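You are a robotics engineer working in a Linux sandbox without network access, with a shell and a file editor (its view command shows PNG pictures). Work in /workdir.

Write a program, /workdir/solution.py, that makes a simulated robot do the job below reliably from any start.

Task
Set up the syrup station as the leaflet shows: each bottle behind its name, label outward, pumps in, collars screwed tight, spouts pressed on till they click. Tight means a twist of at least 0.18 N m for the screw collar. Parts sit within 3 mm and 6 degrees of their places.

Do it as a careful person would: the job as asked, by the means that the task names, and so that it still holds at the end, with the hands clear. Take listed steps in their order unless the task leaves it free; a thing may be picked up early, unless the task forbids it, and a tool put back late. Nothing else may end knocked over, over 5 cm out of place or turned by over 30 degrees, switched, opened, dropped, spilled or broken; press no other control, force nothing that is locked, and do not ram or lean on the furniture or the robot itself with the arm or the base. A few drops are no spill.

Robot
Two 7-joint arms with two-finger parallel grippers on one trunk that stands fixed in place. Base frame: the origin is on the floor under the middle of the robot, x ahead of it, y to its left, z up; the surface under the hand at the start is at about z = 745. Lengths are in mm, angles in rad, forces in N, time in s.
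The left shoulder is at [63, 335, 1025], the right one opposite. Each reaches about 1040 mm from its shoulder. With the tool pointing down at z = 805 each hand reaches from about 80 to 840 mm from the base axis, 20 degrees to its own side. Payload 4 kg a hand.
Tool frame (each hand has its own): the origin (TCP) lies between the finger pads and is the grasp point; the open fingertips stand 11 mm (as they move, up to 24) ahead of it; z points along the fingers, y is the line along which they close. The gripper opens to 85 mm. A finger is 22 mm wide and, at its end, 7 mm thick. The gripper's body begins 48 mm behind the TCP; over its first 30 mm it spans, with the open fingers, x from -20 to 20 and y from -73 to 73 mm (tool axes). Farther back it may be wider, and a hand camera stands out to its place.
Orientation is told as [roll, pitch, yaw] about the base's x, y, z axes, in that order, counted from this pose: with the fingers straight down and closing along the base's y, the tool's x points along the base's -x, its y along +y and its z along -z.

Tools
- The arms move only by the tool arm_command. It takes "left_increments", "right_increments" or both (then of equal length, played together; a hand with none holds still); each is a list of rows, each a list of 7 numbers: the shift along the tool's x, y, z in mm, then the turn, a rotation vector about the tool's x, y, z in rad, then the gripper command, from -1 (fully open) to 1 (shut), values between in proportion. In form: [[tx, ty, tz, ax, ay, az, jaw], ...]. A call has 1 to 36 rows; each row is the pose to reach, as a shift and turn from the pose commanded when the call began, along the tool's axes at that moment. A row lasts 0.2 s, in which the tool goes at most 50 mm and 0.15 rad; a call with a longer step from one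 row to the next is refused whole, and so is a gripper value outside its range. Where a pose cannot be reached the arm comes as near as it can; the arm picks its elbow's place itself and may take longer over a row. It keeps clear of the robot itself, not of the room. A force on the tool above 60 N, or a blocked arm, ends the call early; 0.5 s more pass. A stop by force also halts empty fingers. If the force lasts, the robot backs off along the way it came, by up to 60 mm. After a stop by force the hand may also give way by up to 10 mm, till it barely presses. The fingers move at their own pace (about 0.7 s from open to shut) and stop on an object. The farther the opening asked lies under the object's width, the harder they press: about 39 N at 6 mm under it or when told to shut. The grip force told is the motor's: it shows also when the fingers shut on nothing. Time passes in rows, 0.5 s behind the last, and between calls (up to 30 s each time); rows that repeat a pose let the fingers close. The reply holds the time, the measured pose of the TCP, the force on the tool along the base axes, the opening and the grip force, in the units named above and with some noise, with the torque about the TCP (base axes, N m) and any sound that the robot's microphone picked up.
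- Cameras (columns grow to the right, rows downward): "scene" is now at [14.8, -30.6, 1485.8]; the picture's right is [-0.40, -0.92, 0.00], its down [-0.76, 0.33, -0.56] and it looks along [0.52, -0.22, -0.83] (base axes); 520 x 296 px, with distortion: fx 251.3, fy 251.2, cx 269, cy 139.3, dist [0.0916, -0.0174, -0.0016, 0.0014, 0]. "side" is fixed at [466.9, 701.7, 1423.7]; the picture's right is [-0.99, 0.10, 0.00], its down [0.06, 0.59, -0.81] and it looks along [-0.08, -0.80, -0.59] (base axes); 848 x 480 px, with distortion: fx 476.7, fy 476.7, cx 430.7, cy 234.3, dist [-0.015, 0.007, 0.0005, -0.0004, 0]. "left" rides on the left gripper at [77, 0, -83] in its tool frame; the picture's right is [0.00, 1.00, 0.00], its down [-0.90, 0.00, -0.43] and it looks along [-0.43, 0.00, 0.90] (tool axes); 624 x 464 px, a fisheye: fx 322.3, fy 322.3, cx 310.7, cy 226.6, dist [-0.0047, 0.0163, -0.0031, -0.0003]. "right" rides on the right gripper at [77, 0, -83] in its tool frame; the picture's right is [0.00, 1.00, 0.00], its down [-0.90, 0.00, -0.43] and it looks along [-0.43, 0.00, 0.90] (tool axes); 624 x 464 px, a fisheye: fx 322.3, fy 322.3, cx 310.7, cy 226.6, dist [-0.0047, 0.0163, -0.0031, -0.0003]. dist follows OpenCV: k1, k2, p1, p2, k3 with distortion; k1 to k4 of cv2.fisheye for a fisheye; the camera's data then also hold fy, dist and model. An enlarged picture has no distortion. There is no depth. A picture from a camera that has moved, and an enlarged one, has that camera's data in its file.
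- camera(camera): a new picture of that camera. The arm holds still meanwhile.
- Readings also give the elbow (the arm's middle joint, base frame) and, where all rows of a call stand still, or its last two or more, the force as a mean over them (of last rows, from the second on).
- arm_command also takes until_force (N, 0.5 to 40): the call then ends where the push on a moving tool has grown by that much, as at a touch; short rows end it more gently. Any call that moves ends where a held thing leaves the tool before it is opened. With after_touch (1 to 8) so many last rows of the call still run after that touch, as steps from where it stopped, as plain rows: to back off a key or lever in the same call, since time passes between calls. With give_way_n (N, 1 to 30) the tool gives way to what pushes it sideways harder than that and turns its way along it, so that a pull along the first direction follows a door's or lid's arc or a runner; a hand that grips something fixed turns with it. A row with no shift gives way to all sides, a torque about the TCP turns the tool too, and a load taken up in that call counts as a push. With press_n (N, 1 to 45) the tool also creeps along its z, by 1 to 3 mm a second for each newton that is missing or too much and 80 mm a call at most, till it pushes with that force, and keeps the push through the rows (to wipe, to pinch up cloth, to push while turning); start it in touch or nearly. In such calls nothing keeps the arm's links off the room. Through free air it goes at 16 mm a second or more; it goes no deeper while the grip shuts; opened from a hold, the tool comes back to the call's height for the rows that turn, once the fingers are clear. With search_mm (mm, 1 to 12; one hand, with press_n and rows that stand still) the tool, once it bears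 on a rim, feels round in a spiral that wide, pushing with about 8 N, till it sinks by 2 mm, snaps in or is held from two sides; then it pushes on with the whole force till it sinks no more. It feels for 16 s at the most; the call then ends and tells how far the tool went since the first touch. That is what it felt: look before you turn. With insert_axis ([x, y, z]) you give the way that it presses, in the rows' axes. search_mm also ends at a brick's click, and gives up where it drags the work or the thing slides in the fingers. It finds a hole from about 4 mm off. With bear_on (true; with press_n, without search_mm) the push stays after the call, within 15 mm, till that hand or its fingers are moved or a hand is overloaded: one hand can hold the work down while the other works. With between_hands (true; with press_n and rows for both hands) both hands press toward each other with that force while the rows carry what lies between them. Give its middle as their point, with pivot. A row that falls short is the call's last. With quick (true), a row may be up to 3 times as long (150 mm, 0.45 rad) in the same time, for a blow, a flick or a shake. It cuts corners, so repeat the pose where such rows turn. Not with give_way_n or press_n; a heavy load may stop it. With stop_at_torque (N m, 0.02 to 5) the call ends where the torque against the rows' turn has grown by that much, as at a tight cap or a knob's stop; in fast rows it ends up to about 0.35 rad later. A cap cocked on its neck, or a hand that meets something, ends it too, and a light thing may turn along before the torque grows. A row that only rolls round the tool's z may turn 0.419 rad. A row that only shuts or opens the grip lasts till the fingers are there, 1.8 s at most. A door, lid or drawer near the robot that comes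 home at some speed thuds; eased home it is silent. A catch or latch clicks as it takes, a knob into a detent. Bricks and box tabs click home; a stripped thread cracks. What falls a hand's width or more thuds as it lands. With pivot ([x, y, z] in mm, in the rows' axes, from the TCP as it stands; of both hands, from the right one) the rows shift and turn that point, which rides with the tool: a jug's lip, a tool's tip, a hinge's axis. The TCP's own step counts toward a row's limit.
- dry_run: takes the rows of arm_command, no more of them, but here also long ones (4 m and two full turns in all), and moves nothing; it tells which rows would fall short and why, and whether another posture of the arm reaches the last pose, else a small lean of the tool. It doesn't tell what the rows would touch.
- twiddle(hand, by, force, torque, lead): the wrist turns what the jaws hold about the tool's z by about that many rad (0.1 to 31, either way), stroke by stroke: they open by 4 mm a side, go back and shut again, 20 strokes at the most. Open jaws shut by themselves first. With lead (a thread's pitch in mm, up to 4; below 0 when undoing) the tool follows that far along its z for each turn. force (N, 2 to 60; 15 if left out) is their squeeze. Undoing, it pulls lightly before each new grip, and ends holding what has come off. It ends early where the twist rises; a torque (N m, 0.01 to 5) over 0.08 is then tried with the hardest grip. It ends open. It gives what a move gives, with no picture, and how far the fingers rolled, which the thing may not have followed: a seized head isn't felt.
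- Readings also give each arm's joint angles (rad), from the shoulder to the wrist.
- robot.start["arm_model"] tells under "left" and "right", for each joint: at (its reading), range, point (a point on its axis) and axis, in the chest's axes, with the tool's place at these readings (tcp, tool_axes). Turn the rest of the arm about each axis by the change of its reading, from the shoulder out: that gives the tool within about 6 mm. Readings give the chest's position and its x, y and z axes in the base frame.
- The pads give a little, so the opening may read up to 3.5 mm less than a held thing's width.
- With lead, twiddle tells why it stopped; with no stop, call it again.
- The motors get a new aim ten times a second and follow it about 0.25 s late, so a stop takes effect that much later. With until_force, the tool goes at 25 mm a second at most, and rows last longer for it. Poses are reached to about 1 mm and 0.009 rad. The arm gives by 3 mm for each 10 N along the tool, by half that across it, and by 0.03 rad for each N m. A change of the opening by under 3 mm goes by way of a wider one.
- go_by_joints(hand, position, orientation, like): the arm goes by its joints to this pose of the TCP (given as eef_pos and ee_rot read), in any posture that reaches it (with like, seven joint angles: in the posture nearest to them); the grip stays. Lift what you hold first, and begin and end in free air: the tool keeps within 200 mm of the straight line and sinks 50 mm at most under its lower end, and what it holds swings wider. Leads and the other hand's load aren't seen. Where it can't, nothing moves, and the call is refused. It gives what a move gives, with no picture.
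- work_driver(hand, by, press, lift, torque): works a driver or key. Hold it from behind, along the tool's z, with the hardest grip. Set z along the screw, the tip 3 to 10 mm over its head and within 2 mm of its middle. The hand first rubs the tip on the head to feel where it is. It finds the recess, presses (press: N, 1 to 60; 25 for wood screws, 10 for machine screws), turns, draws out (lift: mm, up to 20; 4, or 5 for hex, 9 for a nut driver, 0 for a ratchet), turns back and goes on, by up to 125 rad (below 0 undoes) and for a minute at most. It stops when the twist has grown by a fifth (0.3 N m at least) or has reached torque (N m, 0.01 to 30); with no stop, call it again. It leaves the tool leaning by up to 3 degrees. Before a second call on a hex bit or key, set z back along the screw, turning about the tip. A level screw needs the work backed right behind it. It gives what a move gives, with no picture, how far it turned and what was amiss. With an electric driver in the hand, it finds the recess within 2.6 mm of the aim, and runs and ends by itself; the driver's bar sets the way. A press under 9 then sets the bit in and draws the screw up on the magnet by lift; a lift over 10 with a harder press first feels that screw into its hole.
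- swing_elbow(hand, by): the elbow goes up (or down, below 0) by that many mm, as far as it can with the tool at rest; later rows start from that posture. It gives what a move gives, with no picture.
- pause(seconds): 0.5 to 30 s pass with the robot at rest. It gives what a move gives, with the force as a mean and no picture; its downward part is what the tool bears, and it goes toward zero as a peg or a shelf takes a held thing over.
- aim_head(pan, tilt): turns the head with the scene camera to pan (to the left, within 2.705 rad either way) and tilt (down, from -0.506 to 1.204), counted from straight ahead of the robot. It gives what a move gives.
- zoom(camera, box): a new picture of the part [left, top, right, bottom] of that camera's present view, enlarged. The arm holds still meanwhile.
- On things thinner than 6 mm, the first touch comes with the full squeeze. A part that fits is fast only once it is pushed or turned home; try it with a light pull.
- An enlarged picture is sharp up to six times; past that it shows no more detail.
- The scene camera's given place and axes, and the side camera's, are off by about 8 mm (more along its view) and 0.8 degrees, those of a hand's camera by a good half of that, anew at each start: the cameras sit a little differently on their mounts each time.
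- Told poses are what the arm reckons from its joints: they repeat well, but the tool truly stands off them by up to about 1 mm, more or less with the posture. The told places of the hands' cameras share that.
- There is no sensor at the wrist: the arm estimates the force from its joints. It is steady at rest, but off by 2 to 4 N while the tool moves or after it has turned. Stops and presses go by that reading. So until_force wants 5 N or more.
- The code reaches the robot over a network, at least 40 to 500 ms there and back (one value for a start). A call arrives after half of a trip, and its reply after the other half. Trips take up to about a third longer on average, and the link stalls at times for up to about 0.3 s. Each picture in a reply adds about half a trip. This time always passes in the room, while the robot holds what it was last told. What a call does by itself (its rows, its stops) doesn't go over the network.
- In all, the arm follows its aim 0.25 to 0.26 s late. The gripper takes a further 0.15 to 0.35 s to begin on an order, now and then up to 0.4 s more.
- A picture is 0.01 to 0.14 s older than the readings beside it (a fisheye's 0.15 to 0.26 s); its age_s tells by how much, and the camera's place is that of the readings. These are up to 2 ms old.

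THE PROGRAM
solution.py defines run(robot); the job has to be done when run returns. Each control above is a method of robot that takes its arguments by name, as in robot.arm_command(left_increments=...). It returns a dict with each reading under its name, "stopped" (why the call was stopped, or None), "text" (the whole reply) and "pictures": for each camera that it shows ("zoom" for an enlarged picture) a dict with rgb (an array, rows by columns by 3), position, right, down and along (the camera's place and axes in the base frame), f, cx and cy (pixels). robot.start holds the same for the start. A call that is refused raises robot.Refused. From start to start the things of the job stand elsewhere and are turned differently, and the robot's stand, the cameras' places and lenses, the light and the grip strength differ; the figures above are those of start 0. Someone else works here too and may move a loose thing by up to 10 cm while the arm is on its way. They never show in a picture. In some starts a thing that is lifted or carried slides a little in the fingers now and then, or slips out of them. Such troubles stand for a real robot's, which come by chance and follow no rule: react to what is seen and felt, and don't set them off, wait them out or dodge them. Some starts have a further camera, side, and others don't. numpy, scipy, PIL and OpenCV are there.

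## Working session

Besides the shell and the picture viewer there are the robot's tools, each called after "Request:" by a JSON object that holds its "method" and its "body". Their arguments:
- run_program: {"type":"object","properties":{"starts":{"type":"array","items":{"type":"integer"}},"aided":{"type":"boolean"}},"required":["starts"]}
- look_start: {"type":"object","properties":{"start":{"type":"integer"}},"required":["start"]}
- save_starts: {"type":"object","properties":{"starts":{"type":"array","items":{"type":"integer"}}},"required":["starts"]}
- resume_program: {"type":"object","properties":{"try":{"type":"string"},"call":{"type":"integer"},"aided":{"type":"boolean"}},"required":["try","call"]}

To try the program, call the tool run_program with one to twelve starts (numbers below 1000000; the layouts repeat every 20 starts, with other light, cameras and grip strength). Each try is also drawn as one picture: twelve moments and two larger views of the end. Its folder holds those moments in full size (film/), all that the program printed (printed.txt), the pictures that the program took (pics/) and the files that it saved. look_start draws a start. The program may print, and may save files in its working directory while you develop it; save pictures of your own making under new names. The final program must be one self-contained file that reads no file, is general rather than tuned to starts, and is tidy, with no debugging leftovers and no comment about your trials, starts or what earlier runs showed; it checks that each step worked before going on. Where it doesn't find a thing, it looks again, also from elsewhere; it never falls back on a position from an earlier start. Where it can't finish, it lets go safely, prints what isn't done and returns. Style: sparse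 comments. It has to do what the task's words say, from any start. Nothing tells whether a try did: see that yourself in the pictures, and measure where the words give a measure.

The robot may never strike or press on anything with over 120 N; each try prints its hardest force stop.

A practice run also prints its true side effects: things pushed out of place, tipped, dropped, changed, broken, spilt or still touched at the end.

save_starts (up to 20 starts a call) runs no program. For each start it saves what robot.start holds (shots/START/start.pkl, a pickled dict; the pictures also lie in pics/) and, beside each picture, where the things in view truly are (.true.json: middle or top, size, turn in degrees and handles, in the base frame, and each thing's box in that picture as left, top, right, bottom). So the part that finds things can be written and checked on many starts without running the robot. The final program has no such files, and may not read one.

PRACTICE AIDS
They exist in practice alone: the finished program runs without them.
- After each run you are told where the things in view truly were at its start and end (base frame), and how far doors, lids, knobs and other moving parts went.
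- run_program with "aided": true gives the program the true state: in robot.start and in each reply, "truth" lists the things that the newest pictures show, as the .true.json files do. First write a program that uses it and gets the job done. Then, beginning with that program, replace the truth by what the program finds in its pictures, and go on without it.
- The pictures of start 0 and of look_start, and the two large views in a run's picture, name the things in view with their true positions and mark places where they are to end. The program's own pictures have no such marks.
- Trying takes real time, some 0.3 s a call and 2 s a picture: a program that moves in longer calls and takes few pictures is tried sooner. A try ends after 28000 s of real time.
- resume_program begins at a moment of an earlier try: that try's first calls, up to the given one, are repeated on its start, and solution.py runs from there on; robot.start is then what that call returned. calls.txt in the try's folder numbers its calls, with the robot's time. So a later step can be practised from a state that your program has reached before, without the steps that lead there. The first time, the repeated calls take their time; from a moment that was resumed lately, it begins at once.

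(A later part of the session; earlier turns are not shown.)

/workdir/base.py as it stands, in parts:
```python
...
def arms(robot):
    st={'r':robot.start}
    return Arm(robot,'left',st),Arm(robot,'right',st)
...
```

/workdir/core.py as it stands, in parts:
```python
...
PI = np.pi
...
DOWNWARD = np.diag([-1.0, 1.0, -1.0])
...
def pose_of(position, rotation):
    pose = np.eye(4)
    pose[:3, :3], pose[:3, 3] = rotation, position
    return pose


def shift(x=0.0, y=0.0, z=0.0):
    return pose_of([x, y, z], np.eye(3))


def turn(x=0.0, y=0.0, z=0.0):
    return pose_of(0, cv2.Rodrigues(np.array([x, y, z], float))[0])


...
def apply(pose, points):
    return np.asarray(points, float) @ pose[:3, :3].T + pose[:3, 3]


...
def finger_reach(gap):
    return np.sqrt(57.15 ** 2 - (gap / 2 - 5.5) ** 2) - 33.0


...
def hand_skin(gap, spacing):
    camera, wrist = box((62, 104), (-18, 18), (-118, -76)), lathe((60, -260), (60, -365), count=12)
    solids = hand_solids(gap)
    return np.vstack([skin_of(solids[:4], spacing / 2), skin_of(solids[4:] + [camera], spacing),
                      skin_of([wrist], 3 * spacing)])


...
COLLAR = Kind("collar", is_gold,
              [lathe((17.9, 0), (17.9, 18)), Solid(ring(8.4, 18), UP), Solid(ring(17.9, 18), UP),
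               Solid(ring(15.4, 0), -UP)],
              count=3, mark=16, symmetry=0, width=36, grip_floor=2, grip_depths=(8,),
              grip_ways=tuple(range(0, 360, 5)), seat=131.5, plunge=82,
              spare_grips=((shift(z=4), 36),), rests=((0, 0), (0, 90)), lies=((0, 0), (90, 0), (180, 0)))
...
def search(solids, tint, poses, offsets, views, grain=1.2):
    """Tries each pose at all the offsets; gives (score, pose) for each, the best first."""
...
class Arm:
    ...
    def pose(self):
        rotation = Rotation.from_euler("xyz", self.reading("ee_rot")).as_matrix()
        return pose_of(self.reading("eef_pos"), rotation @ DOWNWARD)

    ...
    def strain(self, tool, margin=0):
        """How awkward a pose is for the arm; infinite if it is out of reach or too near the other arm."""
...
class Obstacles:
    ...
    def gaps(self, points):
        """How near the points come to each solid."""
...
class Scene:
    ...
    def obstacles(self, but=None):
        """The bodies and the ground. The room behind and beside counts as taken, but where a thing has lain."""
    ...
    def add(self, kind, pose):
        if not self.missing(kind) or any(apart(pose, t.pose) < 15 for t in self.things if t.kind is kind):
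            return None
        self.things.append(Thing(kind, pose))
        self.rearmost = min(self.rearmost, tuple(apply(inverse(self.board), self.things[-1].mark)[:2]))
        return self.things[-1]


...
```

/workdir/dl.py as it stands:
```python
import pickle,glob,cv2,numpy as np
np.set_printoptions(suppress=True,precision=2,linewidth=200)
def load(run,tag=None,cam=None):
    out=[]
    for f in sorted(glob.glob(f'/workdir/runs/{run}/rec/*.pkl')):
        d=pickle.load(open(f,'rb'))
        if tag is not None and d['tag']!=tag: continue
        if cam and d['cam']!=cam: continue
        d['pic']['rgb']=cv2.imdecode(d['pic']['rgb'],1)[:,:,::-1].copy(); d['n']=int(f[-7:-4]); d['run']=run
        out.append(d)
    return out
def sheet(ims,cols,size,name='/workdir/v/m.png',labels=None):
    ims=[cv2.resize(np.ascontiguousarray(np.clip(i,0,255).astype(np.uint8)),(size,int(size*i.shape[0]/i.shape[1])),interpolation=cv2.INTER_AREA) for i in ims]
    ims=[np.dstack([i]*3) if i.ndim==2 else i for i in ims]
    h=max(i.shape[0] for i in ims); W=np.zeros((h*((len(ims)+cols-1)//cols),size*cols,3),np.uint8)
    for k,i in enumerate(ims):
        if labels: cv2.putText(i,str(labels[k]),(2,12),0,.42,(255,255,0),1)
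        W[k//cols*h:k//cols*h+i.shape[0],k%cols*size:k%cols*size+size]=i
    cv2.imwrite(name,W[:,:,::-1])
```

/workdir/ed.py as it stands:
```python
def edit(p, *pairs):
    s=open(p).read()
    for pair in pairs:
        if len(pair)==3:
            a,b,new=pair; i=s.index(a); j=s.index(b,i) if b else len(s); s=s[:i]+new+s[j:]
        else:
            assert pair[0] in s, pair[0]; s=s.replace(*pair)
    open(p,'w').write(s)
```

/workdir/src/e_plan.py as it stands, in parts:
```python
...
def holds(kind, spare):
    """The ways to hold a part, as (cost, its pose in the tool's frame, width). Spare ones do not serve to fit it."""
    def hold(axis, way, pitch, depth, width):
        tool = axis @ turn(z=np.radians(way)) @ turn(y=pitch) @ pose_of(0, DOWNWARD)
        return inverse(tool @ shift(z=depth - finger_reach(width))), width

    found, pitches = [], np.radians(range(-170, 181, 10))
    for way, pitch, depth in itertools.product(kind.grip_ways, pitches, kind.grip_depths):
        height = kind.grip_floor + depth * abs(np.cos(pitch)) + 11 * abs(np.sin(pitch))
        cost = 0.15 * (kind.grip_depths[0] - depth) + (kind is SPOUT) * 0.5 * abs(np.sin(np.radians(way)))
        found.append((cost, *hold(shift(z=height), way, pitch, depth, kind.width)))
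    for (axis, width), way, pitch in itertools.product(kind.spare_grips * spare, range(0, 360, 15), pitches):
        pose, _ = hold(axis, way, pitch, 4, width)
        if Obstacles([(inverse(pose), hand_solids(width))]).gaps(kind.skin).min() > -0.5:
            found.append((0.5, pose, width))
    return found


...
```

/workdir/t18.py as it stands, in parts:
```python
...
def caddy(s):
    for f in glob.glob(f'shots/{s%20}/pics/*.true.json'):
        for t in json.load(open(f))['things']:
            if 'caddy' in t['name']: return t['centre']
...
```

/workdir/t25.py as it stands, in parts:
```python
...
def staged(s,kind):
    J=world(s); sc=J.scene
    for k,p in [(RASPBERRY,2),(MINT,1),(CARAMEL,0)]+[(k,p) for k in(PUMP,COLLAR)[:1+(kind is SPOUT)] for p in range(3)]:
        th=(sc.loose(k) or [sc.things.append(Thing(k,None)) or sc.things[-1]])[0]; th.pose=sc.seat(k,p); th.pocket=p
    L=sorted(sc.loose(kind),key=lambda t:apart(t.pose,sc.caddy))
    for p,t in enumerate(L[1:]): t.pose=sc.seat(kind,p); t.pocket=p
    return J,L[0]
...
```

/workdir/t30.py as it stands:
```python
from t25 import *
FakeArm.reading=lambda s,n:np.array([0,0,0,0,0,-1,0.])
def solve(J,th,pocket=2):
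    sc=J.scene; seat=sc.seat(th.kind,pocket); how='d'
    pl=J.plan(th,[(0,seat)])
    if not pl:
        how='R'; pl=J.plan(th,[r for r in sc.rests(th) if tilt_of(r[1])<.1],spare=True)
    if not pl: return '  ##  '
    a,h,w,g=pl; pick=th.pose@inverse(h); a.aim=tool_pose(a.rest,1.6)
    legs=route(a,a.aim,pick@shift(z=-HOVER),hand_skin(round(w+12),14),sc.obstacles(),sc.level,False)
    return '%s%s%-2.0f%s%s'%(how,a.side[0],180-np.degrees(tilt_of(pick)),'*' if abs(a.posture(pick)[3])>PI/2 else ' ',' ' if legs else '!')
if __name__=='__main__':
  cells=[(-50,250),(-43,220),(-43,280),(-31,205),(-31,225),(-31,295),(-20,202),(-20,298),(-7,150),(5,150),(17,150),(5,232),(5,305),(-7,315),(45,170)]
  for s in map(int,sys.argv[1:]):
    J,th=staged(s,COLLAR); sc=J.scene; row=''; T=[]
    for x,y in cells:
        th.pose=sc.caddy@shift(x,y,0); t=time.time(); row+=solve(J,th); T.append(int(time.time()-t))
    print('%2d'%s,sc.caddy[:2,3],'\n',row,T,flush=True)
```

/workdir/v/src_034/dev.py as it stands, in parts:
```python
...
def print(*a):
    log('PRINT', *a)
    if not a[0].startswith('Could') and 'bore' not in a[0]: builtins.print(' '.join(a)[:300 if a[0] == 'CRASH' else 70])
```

```bash
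cd /workdir && ./mk >/dev/null; grep -h 'held#' runs/03[0235]*/log.txt runs/02[5-9]*/log.txt | python -c "
import sys,re,numpy as np,collections
S=collections.defaultdict(list)
for l in sys.stdin:
    m=re.search(r'held#\d+ (\w+) (\S+) \[.*?\] d \[(.*?)\] \[(.*?)\](.*)',l)
    d=np.array(m[3].split(),float); a=np.array(m[4].split(),float); k='bott' if m[1] in('mint','cara','rasp') else m[1]
    S[k].append(float(m[2]))
    if k!='bott' and (abs(a).max()>6 or abs(d).max()>7 or float(m[2])<.5): print(m[1],m[2],d,a,m[5])
for k,v in S.items(): print(k,len(v),np.percentile(v,[0,1,5,50,95]))
" | tail -60
cat > t39.py <<'E'
from t30 import *
s,x,y=map(int,sys.argv[1:4])
J,th=staged(s,COLLAR); sc=J.scene; th.pose=sc.caddy@shift(x,y,0); ob=sc.obstacles(th); print(sc.caddy[:2,3])
for a in J.arms[1:]:
  for sign in (1,-1):
    print(a.side,'sign',sign,'  cols: approach from azimuth (caddy frame, + = right)')
    print('    ',*['%9d'%w for w in range(-40,90,10)])
    for p in range(20,90,10):
        row=''
        for w in range(-40,90,10):
            pitch=np.radians(p)*sign; depth=8; hgt=2+depth*abs(np.cos(pitch))+11*abs(np.sin(pitch))
            T=th.pose@shift(z=hgt)@turn(z=np.radians(w)+(sign<0)*PI)@turn(y=pitch)@pose_of(0,DOWNWARD)@shift(z=depth-finger_reach(36))
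            G=np.min([ob.gaps(apply(T@shift(z=-b),hand_skin(48,8))) for b in (0,12,30,55,80)],0)
            st=max(a.strain(P_,12) for P_ in (T,T@shift(z=-80)))
            row+=' %3.0f/%-2d%3s'%(G.min(),G.argmin(),'inf' if st>99 else '%.1f'%st)
        print('%4d'%p,row)
E
python t39.py 1 -40 210
```

```text
spou 0.81 [-0.3 -0.8  2.2] [24.5 -6.6 14.1]  err [-8.5 -4.2 -0.8] yaw -25.8 tilt 14
coll 0.84 [ 0.5 -0.  -0.8] [ 0.   8.8 -0. ]  err [ 0.9 -0.1  0.2] yaw -0.0 tilt 9
coll 0.85 [-1.2  0.4 -0.6] [-0.  -6.7 -0. ]  err [ 0.2  0.5 -0.6] yaw 0.0 tilt 6
spou 0.62 [ 7.3  1.2 -5.1] [ 0.5  3.4 -0.5]  err [-1.3 -4.9  8.8] yaw -32.2 tilt 72
spou 0.62 [-1.5 -2.9  3.2] [6.9 1.5 4.5]  err [-6.2 -4.2  3. ] yaw -11.6 tilt 1
spou 0.70 [-5.9  1.2  4. ] [-6.2 -7.3 -2.6]  err [-5.7 -3.6 -5.2] yaw -2.1 tilt 7
spou 0.65 [ 7.9 -0.  -6.6] [-0.2  3.3 -0.1]  err [ 3.3 -1.1  0.4] yaw -2.8 tilt 3
spou 0.67 [-0.4  1.1 -1.1] [-2.1 12.  -2. ]  err [-3.5 -1.9  3.7] yaw -176.2 tilt 180
spou 0.75 [-3.2  0.8  5.9] [ 1.8 -9.8  0.7]  err [-0.6  1.3 -2.2] yaw -169.5 tilt 113
spou 0.80 [ 1.3  0.7 -1.8] [7.  3.  4.2]  err [-0.9  1.6  2.6] yaw -168.9 tilt 113
spou 0.74 [-2.4  0.9  1.8] [ 10.9   1.2 -20.7]  err [-2.3  3.6  6.6] yaw -170.3 tilt 105
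spou 0.73 [-2.2  0.8  1.2] [ 9.8 -7.   0.9]  err [-1.4  1.3  0.5] yaw 14.8 tilt 76
spou 0.48 [ 2.9 -0.1 -5.7] [ 0.4 -7.4  0. ]  err [-2.9  3.4  7.7] yaw 47.8 tilt 73
spou 0.72 [-1.6  3.4  4.1] [-4.   8.7 -0.4]  err [0.2 3.1 1.3] yaw 17.9 tilt 24
spou 0.81 [-0.9 -0.1  1.1] [25.8  2.3 13.3]  err [-0.6 -6.1 -1. ] yaw -9.5 tilt 15
spou 0.80 [-1.1 -1.2 -0.2] [ 6.5 -1.1  0.5]  err [ 0.1 -0.2 -1.7] yaw -0.2 tilt 7
coll 0.90 [ 0.4 -0.1  2.1] [0.  6.4 0. ]  err [-0.2  0.7 -2.7] yaw -0.0 tilt 0
coll 0.89 [-0.4  0.3 -2.6] [ 0.  -6.5 -0. ]  err [-1.3  1.  -1.2] yaw -0.0 tilt 0
coll 0.40 [1.2 1.2 0.2] [-0.   3.6  0. ]  err [-0.3 -0.4  0.8] yaw -0.0 tilt 0
coll 0.24 [0.9 2.1 0.5] [0.  3.1 0. ]  err [ 1.5 -1.   0.4] yaw -0.0 tilt 180
coll 0.22 [-1.6  0.1  1.8] [-0.  -0.4  0. ]  err [ 1.5 -0.6 -2.5] yaw -0.0 tilt 180
coll 0.33 [ 0.2  0.3 -0.3] [-0.   0.9 -0. ]  err [0.6 0.2 0.1] yaw 0.0 tilt 0
coll 0.83 [ 3.2 -0.   4.2] [-0.  20.9 -0. ]  err [ 2.5 -1.9 -1. ] yaw -0.0 tilt 180
coll 0.90 [-3.2 -0.1  0.7] [-0.  -8.1  0. ]  err [-2.7  0.1 -2.8] yaw 0.0 tilt 1
bott 652 [0.52 0.55 0.6  0.78 0.84]
pump 701 [0.62 0.64 0.67 0.72 0.77]
coll 1196 [0.22 0.7  0.76 0.91 0.94]
spou 401 [0.48 0.58 0.67 0.78 0.83]
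[ 575. -125.]
right sign 1   cols: approach from azimuth (caddy frame, + = right)
           -40       -30       -20       -10         0        10        20        30        40        50        60        70        80
  20   -6/2 0.2  -6/2 0.5  -6/2 0.7  -6/2 0.7  -5/2 0.6  -5/1 0.7  -5/1 0.7  -5/1 0.5  -5/1 0.3  -5/1 0.3  -5/1 0.4  -5/1 0.5  -5/1 0.7
  30   -6/2 0.7  -6/2 inf  -6/2 inf  -6/2 inf  -3/2 inf  -3/2 inf  -2/1 inf  -4/1 inf  -5/1 1.5  -5/1 1.0  -5/1 0.8  -5/1 0.8  -5/1 0.9
  40   -7/9 0.8  -6/2 inf  -6/2 inf  -5/2 inf  -3/2 inf  -1/1 inf  -1/1 inf  -1/1 inf  -2/1 2.0  -4/1 1.3  -6/3 1.1  -6/3 1.1  -6/3 1.1
  50  -21/8 2.1  -6/8 inf  -6/2 inf  -5/2 inf  -2/2 inf  -1/2 inf   1/2 inf   2/2 inf   0/1 inf  -5/1 1.5  -5/3 1.3  -6/3 1.2  -6/3 1.2
  60  -20/8 inf  -6/8 inf  -6/2 inf  -4/2 inf  -2/2 inf   0/39inf   0/39inf   0/39inf   0/39inf  -2/3 inf  -6/3 1.5  -6/3 1.4  -6/3 1.3
  70  -20/8 inf -16/39inf -16/39inf -16/39inf -16/39inf -16/39inf -16/39inf -16/39inf -16/39inf -16/39inf -16/391.6 -16/391.4 -28/421.3
  80  -30/39inf -30/39inf -30/392.6 -30/39inf -30/39inf -30/39inf -30/392.4 -30/39inf -30/39inf -30/39inf -30/39inf -30/391.5 -40/421.4
right sign -1   cols: approach from azimuth (caddy frame, + = right)
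           -40       -30       -20       -10         0        10        20        30        40        50        60        70        80
  20   -6/2 0.7  -6/2 1.2  -6/2 1.6  -6/2 2.1  -6/2 inf  -5/1 1.1  -5/1 0.7  -5/1 0.5  -5/1 0.2  -5/1 0.0  -5/1 0.0  -5/1 0.0  -6/3 0.0
  30   -6/2 0.7  -6/2 inf  -6/2 inf  -5/2 inf  -4/1 inf  -4/1 inf  -4/1 inf  -4/1 inf  -5/1 0.7  -5/1 0.2  -5/1 0.0  -5/1 0.0  -6/3 0.0
  40  -11/8 0.7  -6/2 inf  -6/2 inf  -5/2 inf  -3/2 inf  -2/1 inf  -2/1 inf  -3/1 inf  -4/1 0.7  -5/1 0.1  -6/3 0.0  -6/3 0.0  -6/3 0.0
  50  -17/8 0.4  -6/8 1.0  -6/2 inf  -6/39inf  -6/39inf  -6/39inf  -6/39inf  -6/391.0  -6/390.4  -6/390.0  -6/390.0  -6/3 0.0  -6/3 0.0
  60  -29/390.5 -29/390.8 -29/39inf -29/39inf -29/39inf -29/39inf -29/39inf -29/390.8 -29/390.5 -29/390.1 -29/390.0 -24/390.0 -17/390.0
  70  -38/400.4 -38/400.8 -38/40inf -38/40inf -38/40inf -38/40inf -38/40inf -38/400.8 -38/400.4 -38/400.2 -38/400.0 -38/400.0 -38/400.0
  80  -39/400.4 -39/400.7 -39/401.0 -39/40inf -39/40inf -39/40inf -39/401.0 -39/400.7 -39/400.4 -39/400.2 -39/400.0 -39/400.0 -40/420.0
```

```bash
cd /workdir && python - <<'E'
from ed import edit
edit('src/e_plan.py',
('''    for (axis, width), way, pitch in itertools.product(kind.spare_grips''',
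'''        if spare and kind is COLLAR:  # by the pads' far corners, to reach in under something
            aside = apply(turn(z=np.radians(way)), [np.sign(pitch) * 7.5 + 4 * np.sin(pitch), 0, height])
            found.append((1.5, *hold(shift(*aside), way, pitch, depth, kind.width)))
    for (axis, width), way, pitch in itertools.product(kind.spare_grips'''))
E
./mk; cat > t40.py <<'E'
from t30 import *
cells=[(-50,205),(-45,200),(-46,212),(-40,200),(-40,210),(-37,222),(-32,200),(-54,238),(-50,262),(-50,280),(-54,298),(-43,298),(-32,298)]
if __name__=='__main__':
  print(' '*14,*['%3d,%3d'%c for c in cells])
  seen=set()
  for s in range(20):
    J,th=staged(s,COLLAR); sc=J.scene; row=''; T=[]; k=tuple(sc.caddy[:2,3])
    if k in seen: continue
    seen.add(k)
    if len(seen)%2!=int(sys.argv[1]): continue
    for x,y in cells:
        th.pose=sc.caddy@shift(x,y,0); t=time.time(); row+=solve(J,th)+'  '; T.append(int(time.time()-t))
    print('%2d %4d %4d   '%(s,*k),row,max(T),flush=True)
E
(timeout 560 python t40.py 0 > o0.txt &) ; timeout 560 python t40.py 1 > o1.txt; sleep 5; cat o0.txt o1.txt
```

```text
1723 core.py
               -50,205 -45,200 -46,212 -40,200 -40,210 -37,222 -32,200 -54,238 -50,262 -50,280 -54,298 -43,298 -32,298
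 1  575 -125      ##      ##      ##    Rr50*   Rr50*   Rl50    dr50*     ##    Rl50    Rl50      ##    Rl50    dr50*    12
 3  525  -75      ##      ##    dl50      ##    Rl40    dl40      ##    dl50    dl50    dl50      ##      ##    Rl40     10
 7  525 -125      ##      ##      ##      ##      ##    dl50    Rr40*   Rl50    dl50    Rl50      ##      ##    Rl40     40
 9  475  -75      ##      ##    dl50      ##    Rl40    dl40      ##    dl50    dl50    dl50      ##      ##    Rl40     8
               -50,205 -45,200 -46,212 -40,200 -40,210 -37,222 -32,200 -54,238 -50,262 -50,280 -54,298 -43,298 -32,298
 0  475 -125      ##      ##      ##      ##      ##    Rl40    Rr40*   dl50    dl50    dl50      ##    Rl50    Rl40     11
 2  475   75      ##      ##    dl50      ##    dl50    dl40    Rl40    dl50    dl50    dl50      ##    Rr50    dr50     15
 5  525   75    Rl50      ##    dl50    Rl50    dl50    dl40    Rl40    dl50    dl50    dl50      ##    Rr50    dr50     13
 8  575   75    Rl50      ##    dl50    Rl50    dl50    dl40    Rl40    dl50    dl50    dl50      ##    Rr50    dr50     11
12  525   25      ##      ##    dl50      ##    dl50    dl40    Rl40    dl50    dl50    dl50      ##    Rr50    dr50     11
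16  625   75    Rl50      ##    dl50    Rl50    dl50    dl40    Rl40    dl50    dl50    dl50      ##    Rr50    dr50     10
```

```bash
cd /workdir && cat > t41.py <<'E'
from t30 import *
from t40 import cells
def feas(J,th,ob,offs,spare,pitches,strain=True):
    for p in pitches:
      for w in range(-80,85,5):
        for sign in (1,-1):
          for off in offs:
            pitch=np.radians(p); depth=8; hgt=2+depth*np.cos(pitch)+11*np.sin(pitch)
            T=th.pose@turn(z=np.radians(w))@shift(off(pitch),0,hgt)@turn(z=(sign<0)*PI)@turn(y=sign*pitch)@pose_of(0,DOWNWARD)@shift(z=depth-finger_reach(36))
            A=[a for a in J.arms if not strain or max(a.strain(P_,12) for P_ in (T,T@shift(z=-80)))<2]
            if A and all(ob.gaps(apply(T@shift(z=-b),hand_skin(36+spare,8))).min()>1 for b in (0,12,30)): return '%s%2d/%-3d '%(A[0].side[0],p,w)
    return '  ##    '
corner=lambda m:(lambda p:8*np.sin(p)+11*np.cos(p)-m)
print(' '*14,*['%3d,%3d'%c for c in cells])
for s in (1,3,7,0):
    J,th=staged(s,COLLAR); sc=J.scene
    for name,a in (('m3 sp12',([corner(3)],12,range(30,70,5))),('m3 sp7',([corner(3)],7,range(30,70,5))),('m1.5 sp7',([corner(1.5)],7,range(30,70,5))))+((('free',([corner(3)],12,range(30,70,5),False)),) if s==1 else ()):
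        row=''
        for x,y in cells:
            th.pose=sc.caddy@shift(x,y,0); row+=feas(J,th,sc.obstacles(th),*a)
        print('%2d %-11s'%(s,name),row,flush=True)
E
timeout 550 python t41.py; cat src/x_nook.py
```

```text
               -50,205 -45,200 -46,212 -40,200 -40,210 -37,222 -32,200 -54,238 -50,262 -50,280 -54,298 -43,298 -32,298
 1 m3 sp12       ##      ##    r45/30  r45/35  r45/30  l45/-10 r40/35  l55/-10 l50/-25 l50/-30   ##    r45/-35 l45/-50 
 1 m3 sp7        ##      ##    r45/30  r45/35  r45/30  l45/-15 r40/35  l50/-15 l50/-25 l50/-30   ##    r45/-35 l45/-50 
 1 m1.5 sp7    r45/30    ##    r45/30  r45/35  r45/30  l45/-15 r40/35  l50/-15 l45/-25 l50/-30 l50/-30 l45/-40 l45/-50 
 1 free        l50/30  l50/40  l40/5   l45/30  l40/5   l35/-5  l35/15  l45/-10 l45/-20 l45/-20   ##    l45/-35 l35/-20 
 3 m3 sp12       ##      ##    l40/5   r45/35  l40/5   l35/-5  r45/35  l45/-10 l45/-20 l45/-20   ##    r45/-35 l35/-20 
 3 m3 sp7        ##      ##    l40/0   r45/35  l40/5   l35/-5  r45/35  l45/-10 l45/-20 l45/-20   ##    r45/-35 l35/-20 
 3 m1.5 sp7    r45/30    ##    l40/0   r45/35  l40/0   l35/-10 l35/10  l45/-10 l45/-25 l45/-25 l50/-30 r45/-40 l35/-25 
 7 m3 sp12       ##      ##    r45/30  r45/35  r45/30  l40/-10 r40/35  l45/-10 l45/-20 l50/-30   ##    l45/-35 l40/-40 
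 7 m3 sp7        ##      ##    r45/30  r45/35  r45/30  l40/-10 r40/35  l45/-10 l45/-20 l50/-30   ##    l45/-35 l40/-40 
 7 m1.5 sp7    r45/30    ##    r45/30  r45/35  r45/30  l35/-10 r40/35  l45/-10 l45/-25 l45/-25 l50/-30 l45/-40 l40/-40 
 0 m3 sp12       ##      ##    r45/35  r45/35  l45/0   l35/-5  r40/35  l45/-10 l45/-20 l45/-20   ##    l45/-35 l40/-40 
 0 m3 sp7        ##      ##    l40/0   r45/35  l45/0   l35/-5  r40/35  l45/-10 l45/-20 l45/-20   ##    l45/-35 l40/-40 
 0 m1.5 sp7      ##      ##    l40/0   r45/35  l40/0   l35/-10 r40/35  l45/-10 l45/-25 l45/-25 l50/-30 l45/-40 l40/-40 
CELLS = [(-20, 202), (-50, 250), (5, 150), (-31, 295), (-43, 220), (17, 150), (-7, 315)]
_install, _ins = Job.install, Job.insert
def _place(self):
    sc = self.scene; self.hunt([COLLAR]); th = sc.loose(COLLAR)[0]; home = th.pose
    while CELLS:
        cell = CELLS.pop(0); th.pose = sc.caddy @ shift(*cell, 0); target = inverse(sc.caddy) @ th.pose
        pl = self.plan(th, [(0, home)]); th.pose = home
        if not pl: log('CELL', cell, 'no plan'); continue
        arm, hold, w, g = pl; log('CELL', cell); th.pose = sc.caddy @ g
        self.take(th, arm, hold, w); pick = sc.caddy @ target @ inverse(hold)
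        legs = self.way(arm, pick, shift(z=82) @ th.pose, th, hold, w)
        arm.move(*[leg[::-1] for leg in legs[::-1][:-1]], [shift(z=max(0, pick[2, 3] + 5 - p[2, 3])) @ p for p in legs[0][::-1]], stride=24)
        arm.feel(shift(z=-2) @ pick, 6); th.pose = arm.pose @ self.hold; self.let_go(w); self.lose(th)
        self.last_seen[COLLAR] = apply(sc.caddy, [45, 238, 20]); self.tried_grips = []; log('PLACED', cell)
        return
def _install2(self, wanted):
    if wanted == [(COLLAR, 2)] and getattr(self, 'again', True): self.again = False; _place(self)
    return _install(self, wanted)
def _ins2(self, seat, pocket):
    if self.load.kind is COLLAR and pocket == 2 and CELLS:
        self.again = True; e = Setback('test: next cell'); e.weight = 0; raise e
    return _ins(self, seat, pocket)
Job.install, Job.insert = _install2, _ins2
def dev_run(tap):
    job = Job(tap); sl = job.steps_left; job.steps_left = lambda: [s for s in sl() if 'tighten' not in s[0] and 'spout' not in s[0]]
    print('LEFT ' + str(job.work()))
```

```bash
cd /workdir && grep -n "def sheet" -A8 dl.py
```

```text
12:def sheet(ims,cols,size,name='/workdir/v/m.png',labels=None):
13-    ims=[cv2.resize(np.ascontiguousarray(np.clip(i,0,255).astype(np.uint8)),(size,int(size*i.shape[0]/i.shape[1])),interpolation=cv2.INTER_AREA) for i in ims]
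14-    ims=[np.dstack([i]*3) if i.ndim==2 else i for i in ims]
15-    h=max(i.shape[0] for i in ims); W=np.zeros((h*((len(ims)+cols-1)//cols),size*cols,3),np.uint8)
16-    for k,i in enumerate(ims):
17-        if labels: cv2.putText(i,str(labels[k]),(2,12),0,.42,(255,255,0),1)
18-        W[k//cols*h:k//cols*h+i.shape[0],k%cols*size:k%cols*size+size]=i
19-    cv2.imwrite(name,W[:,:,::-1])
```

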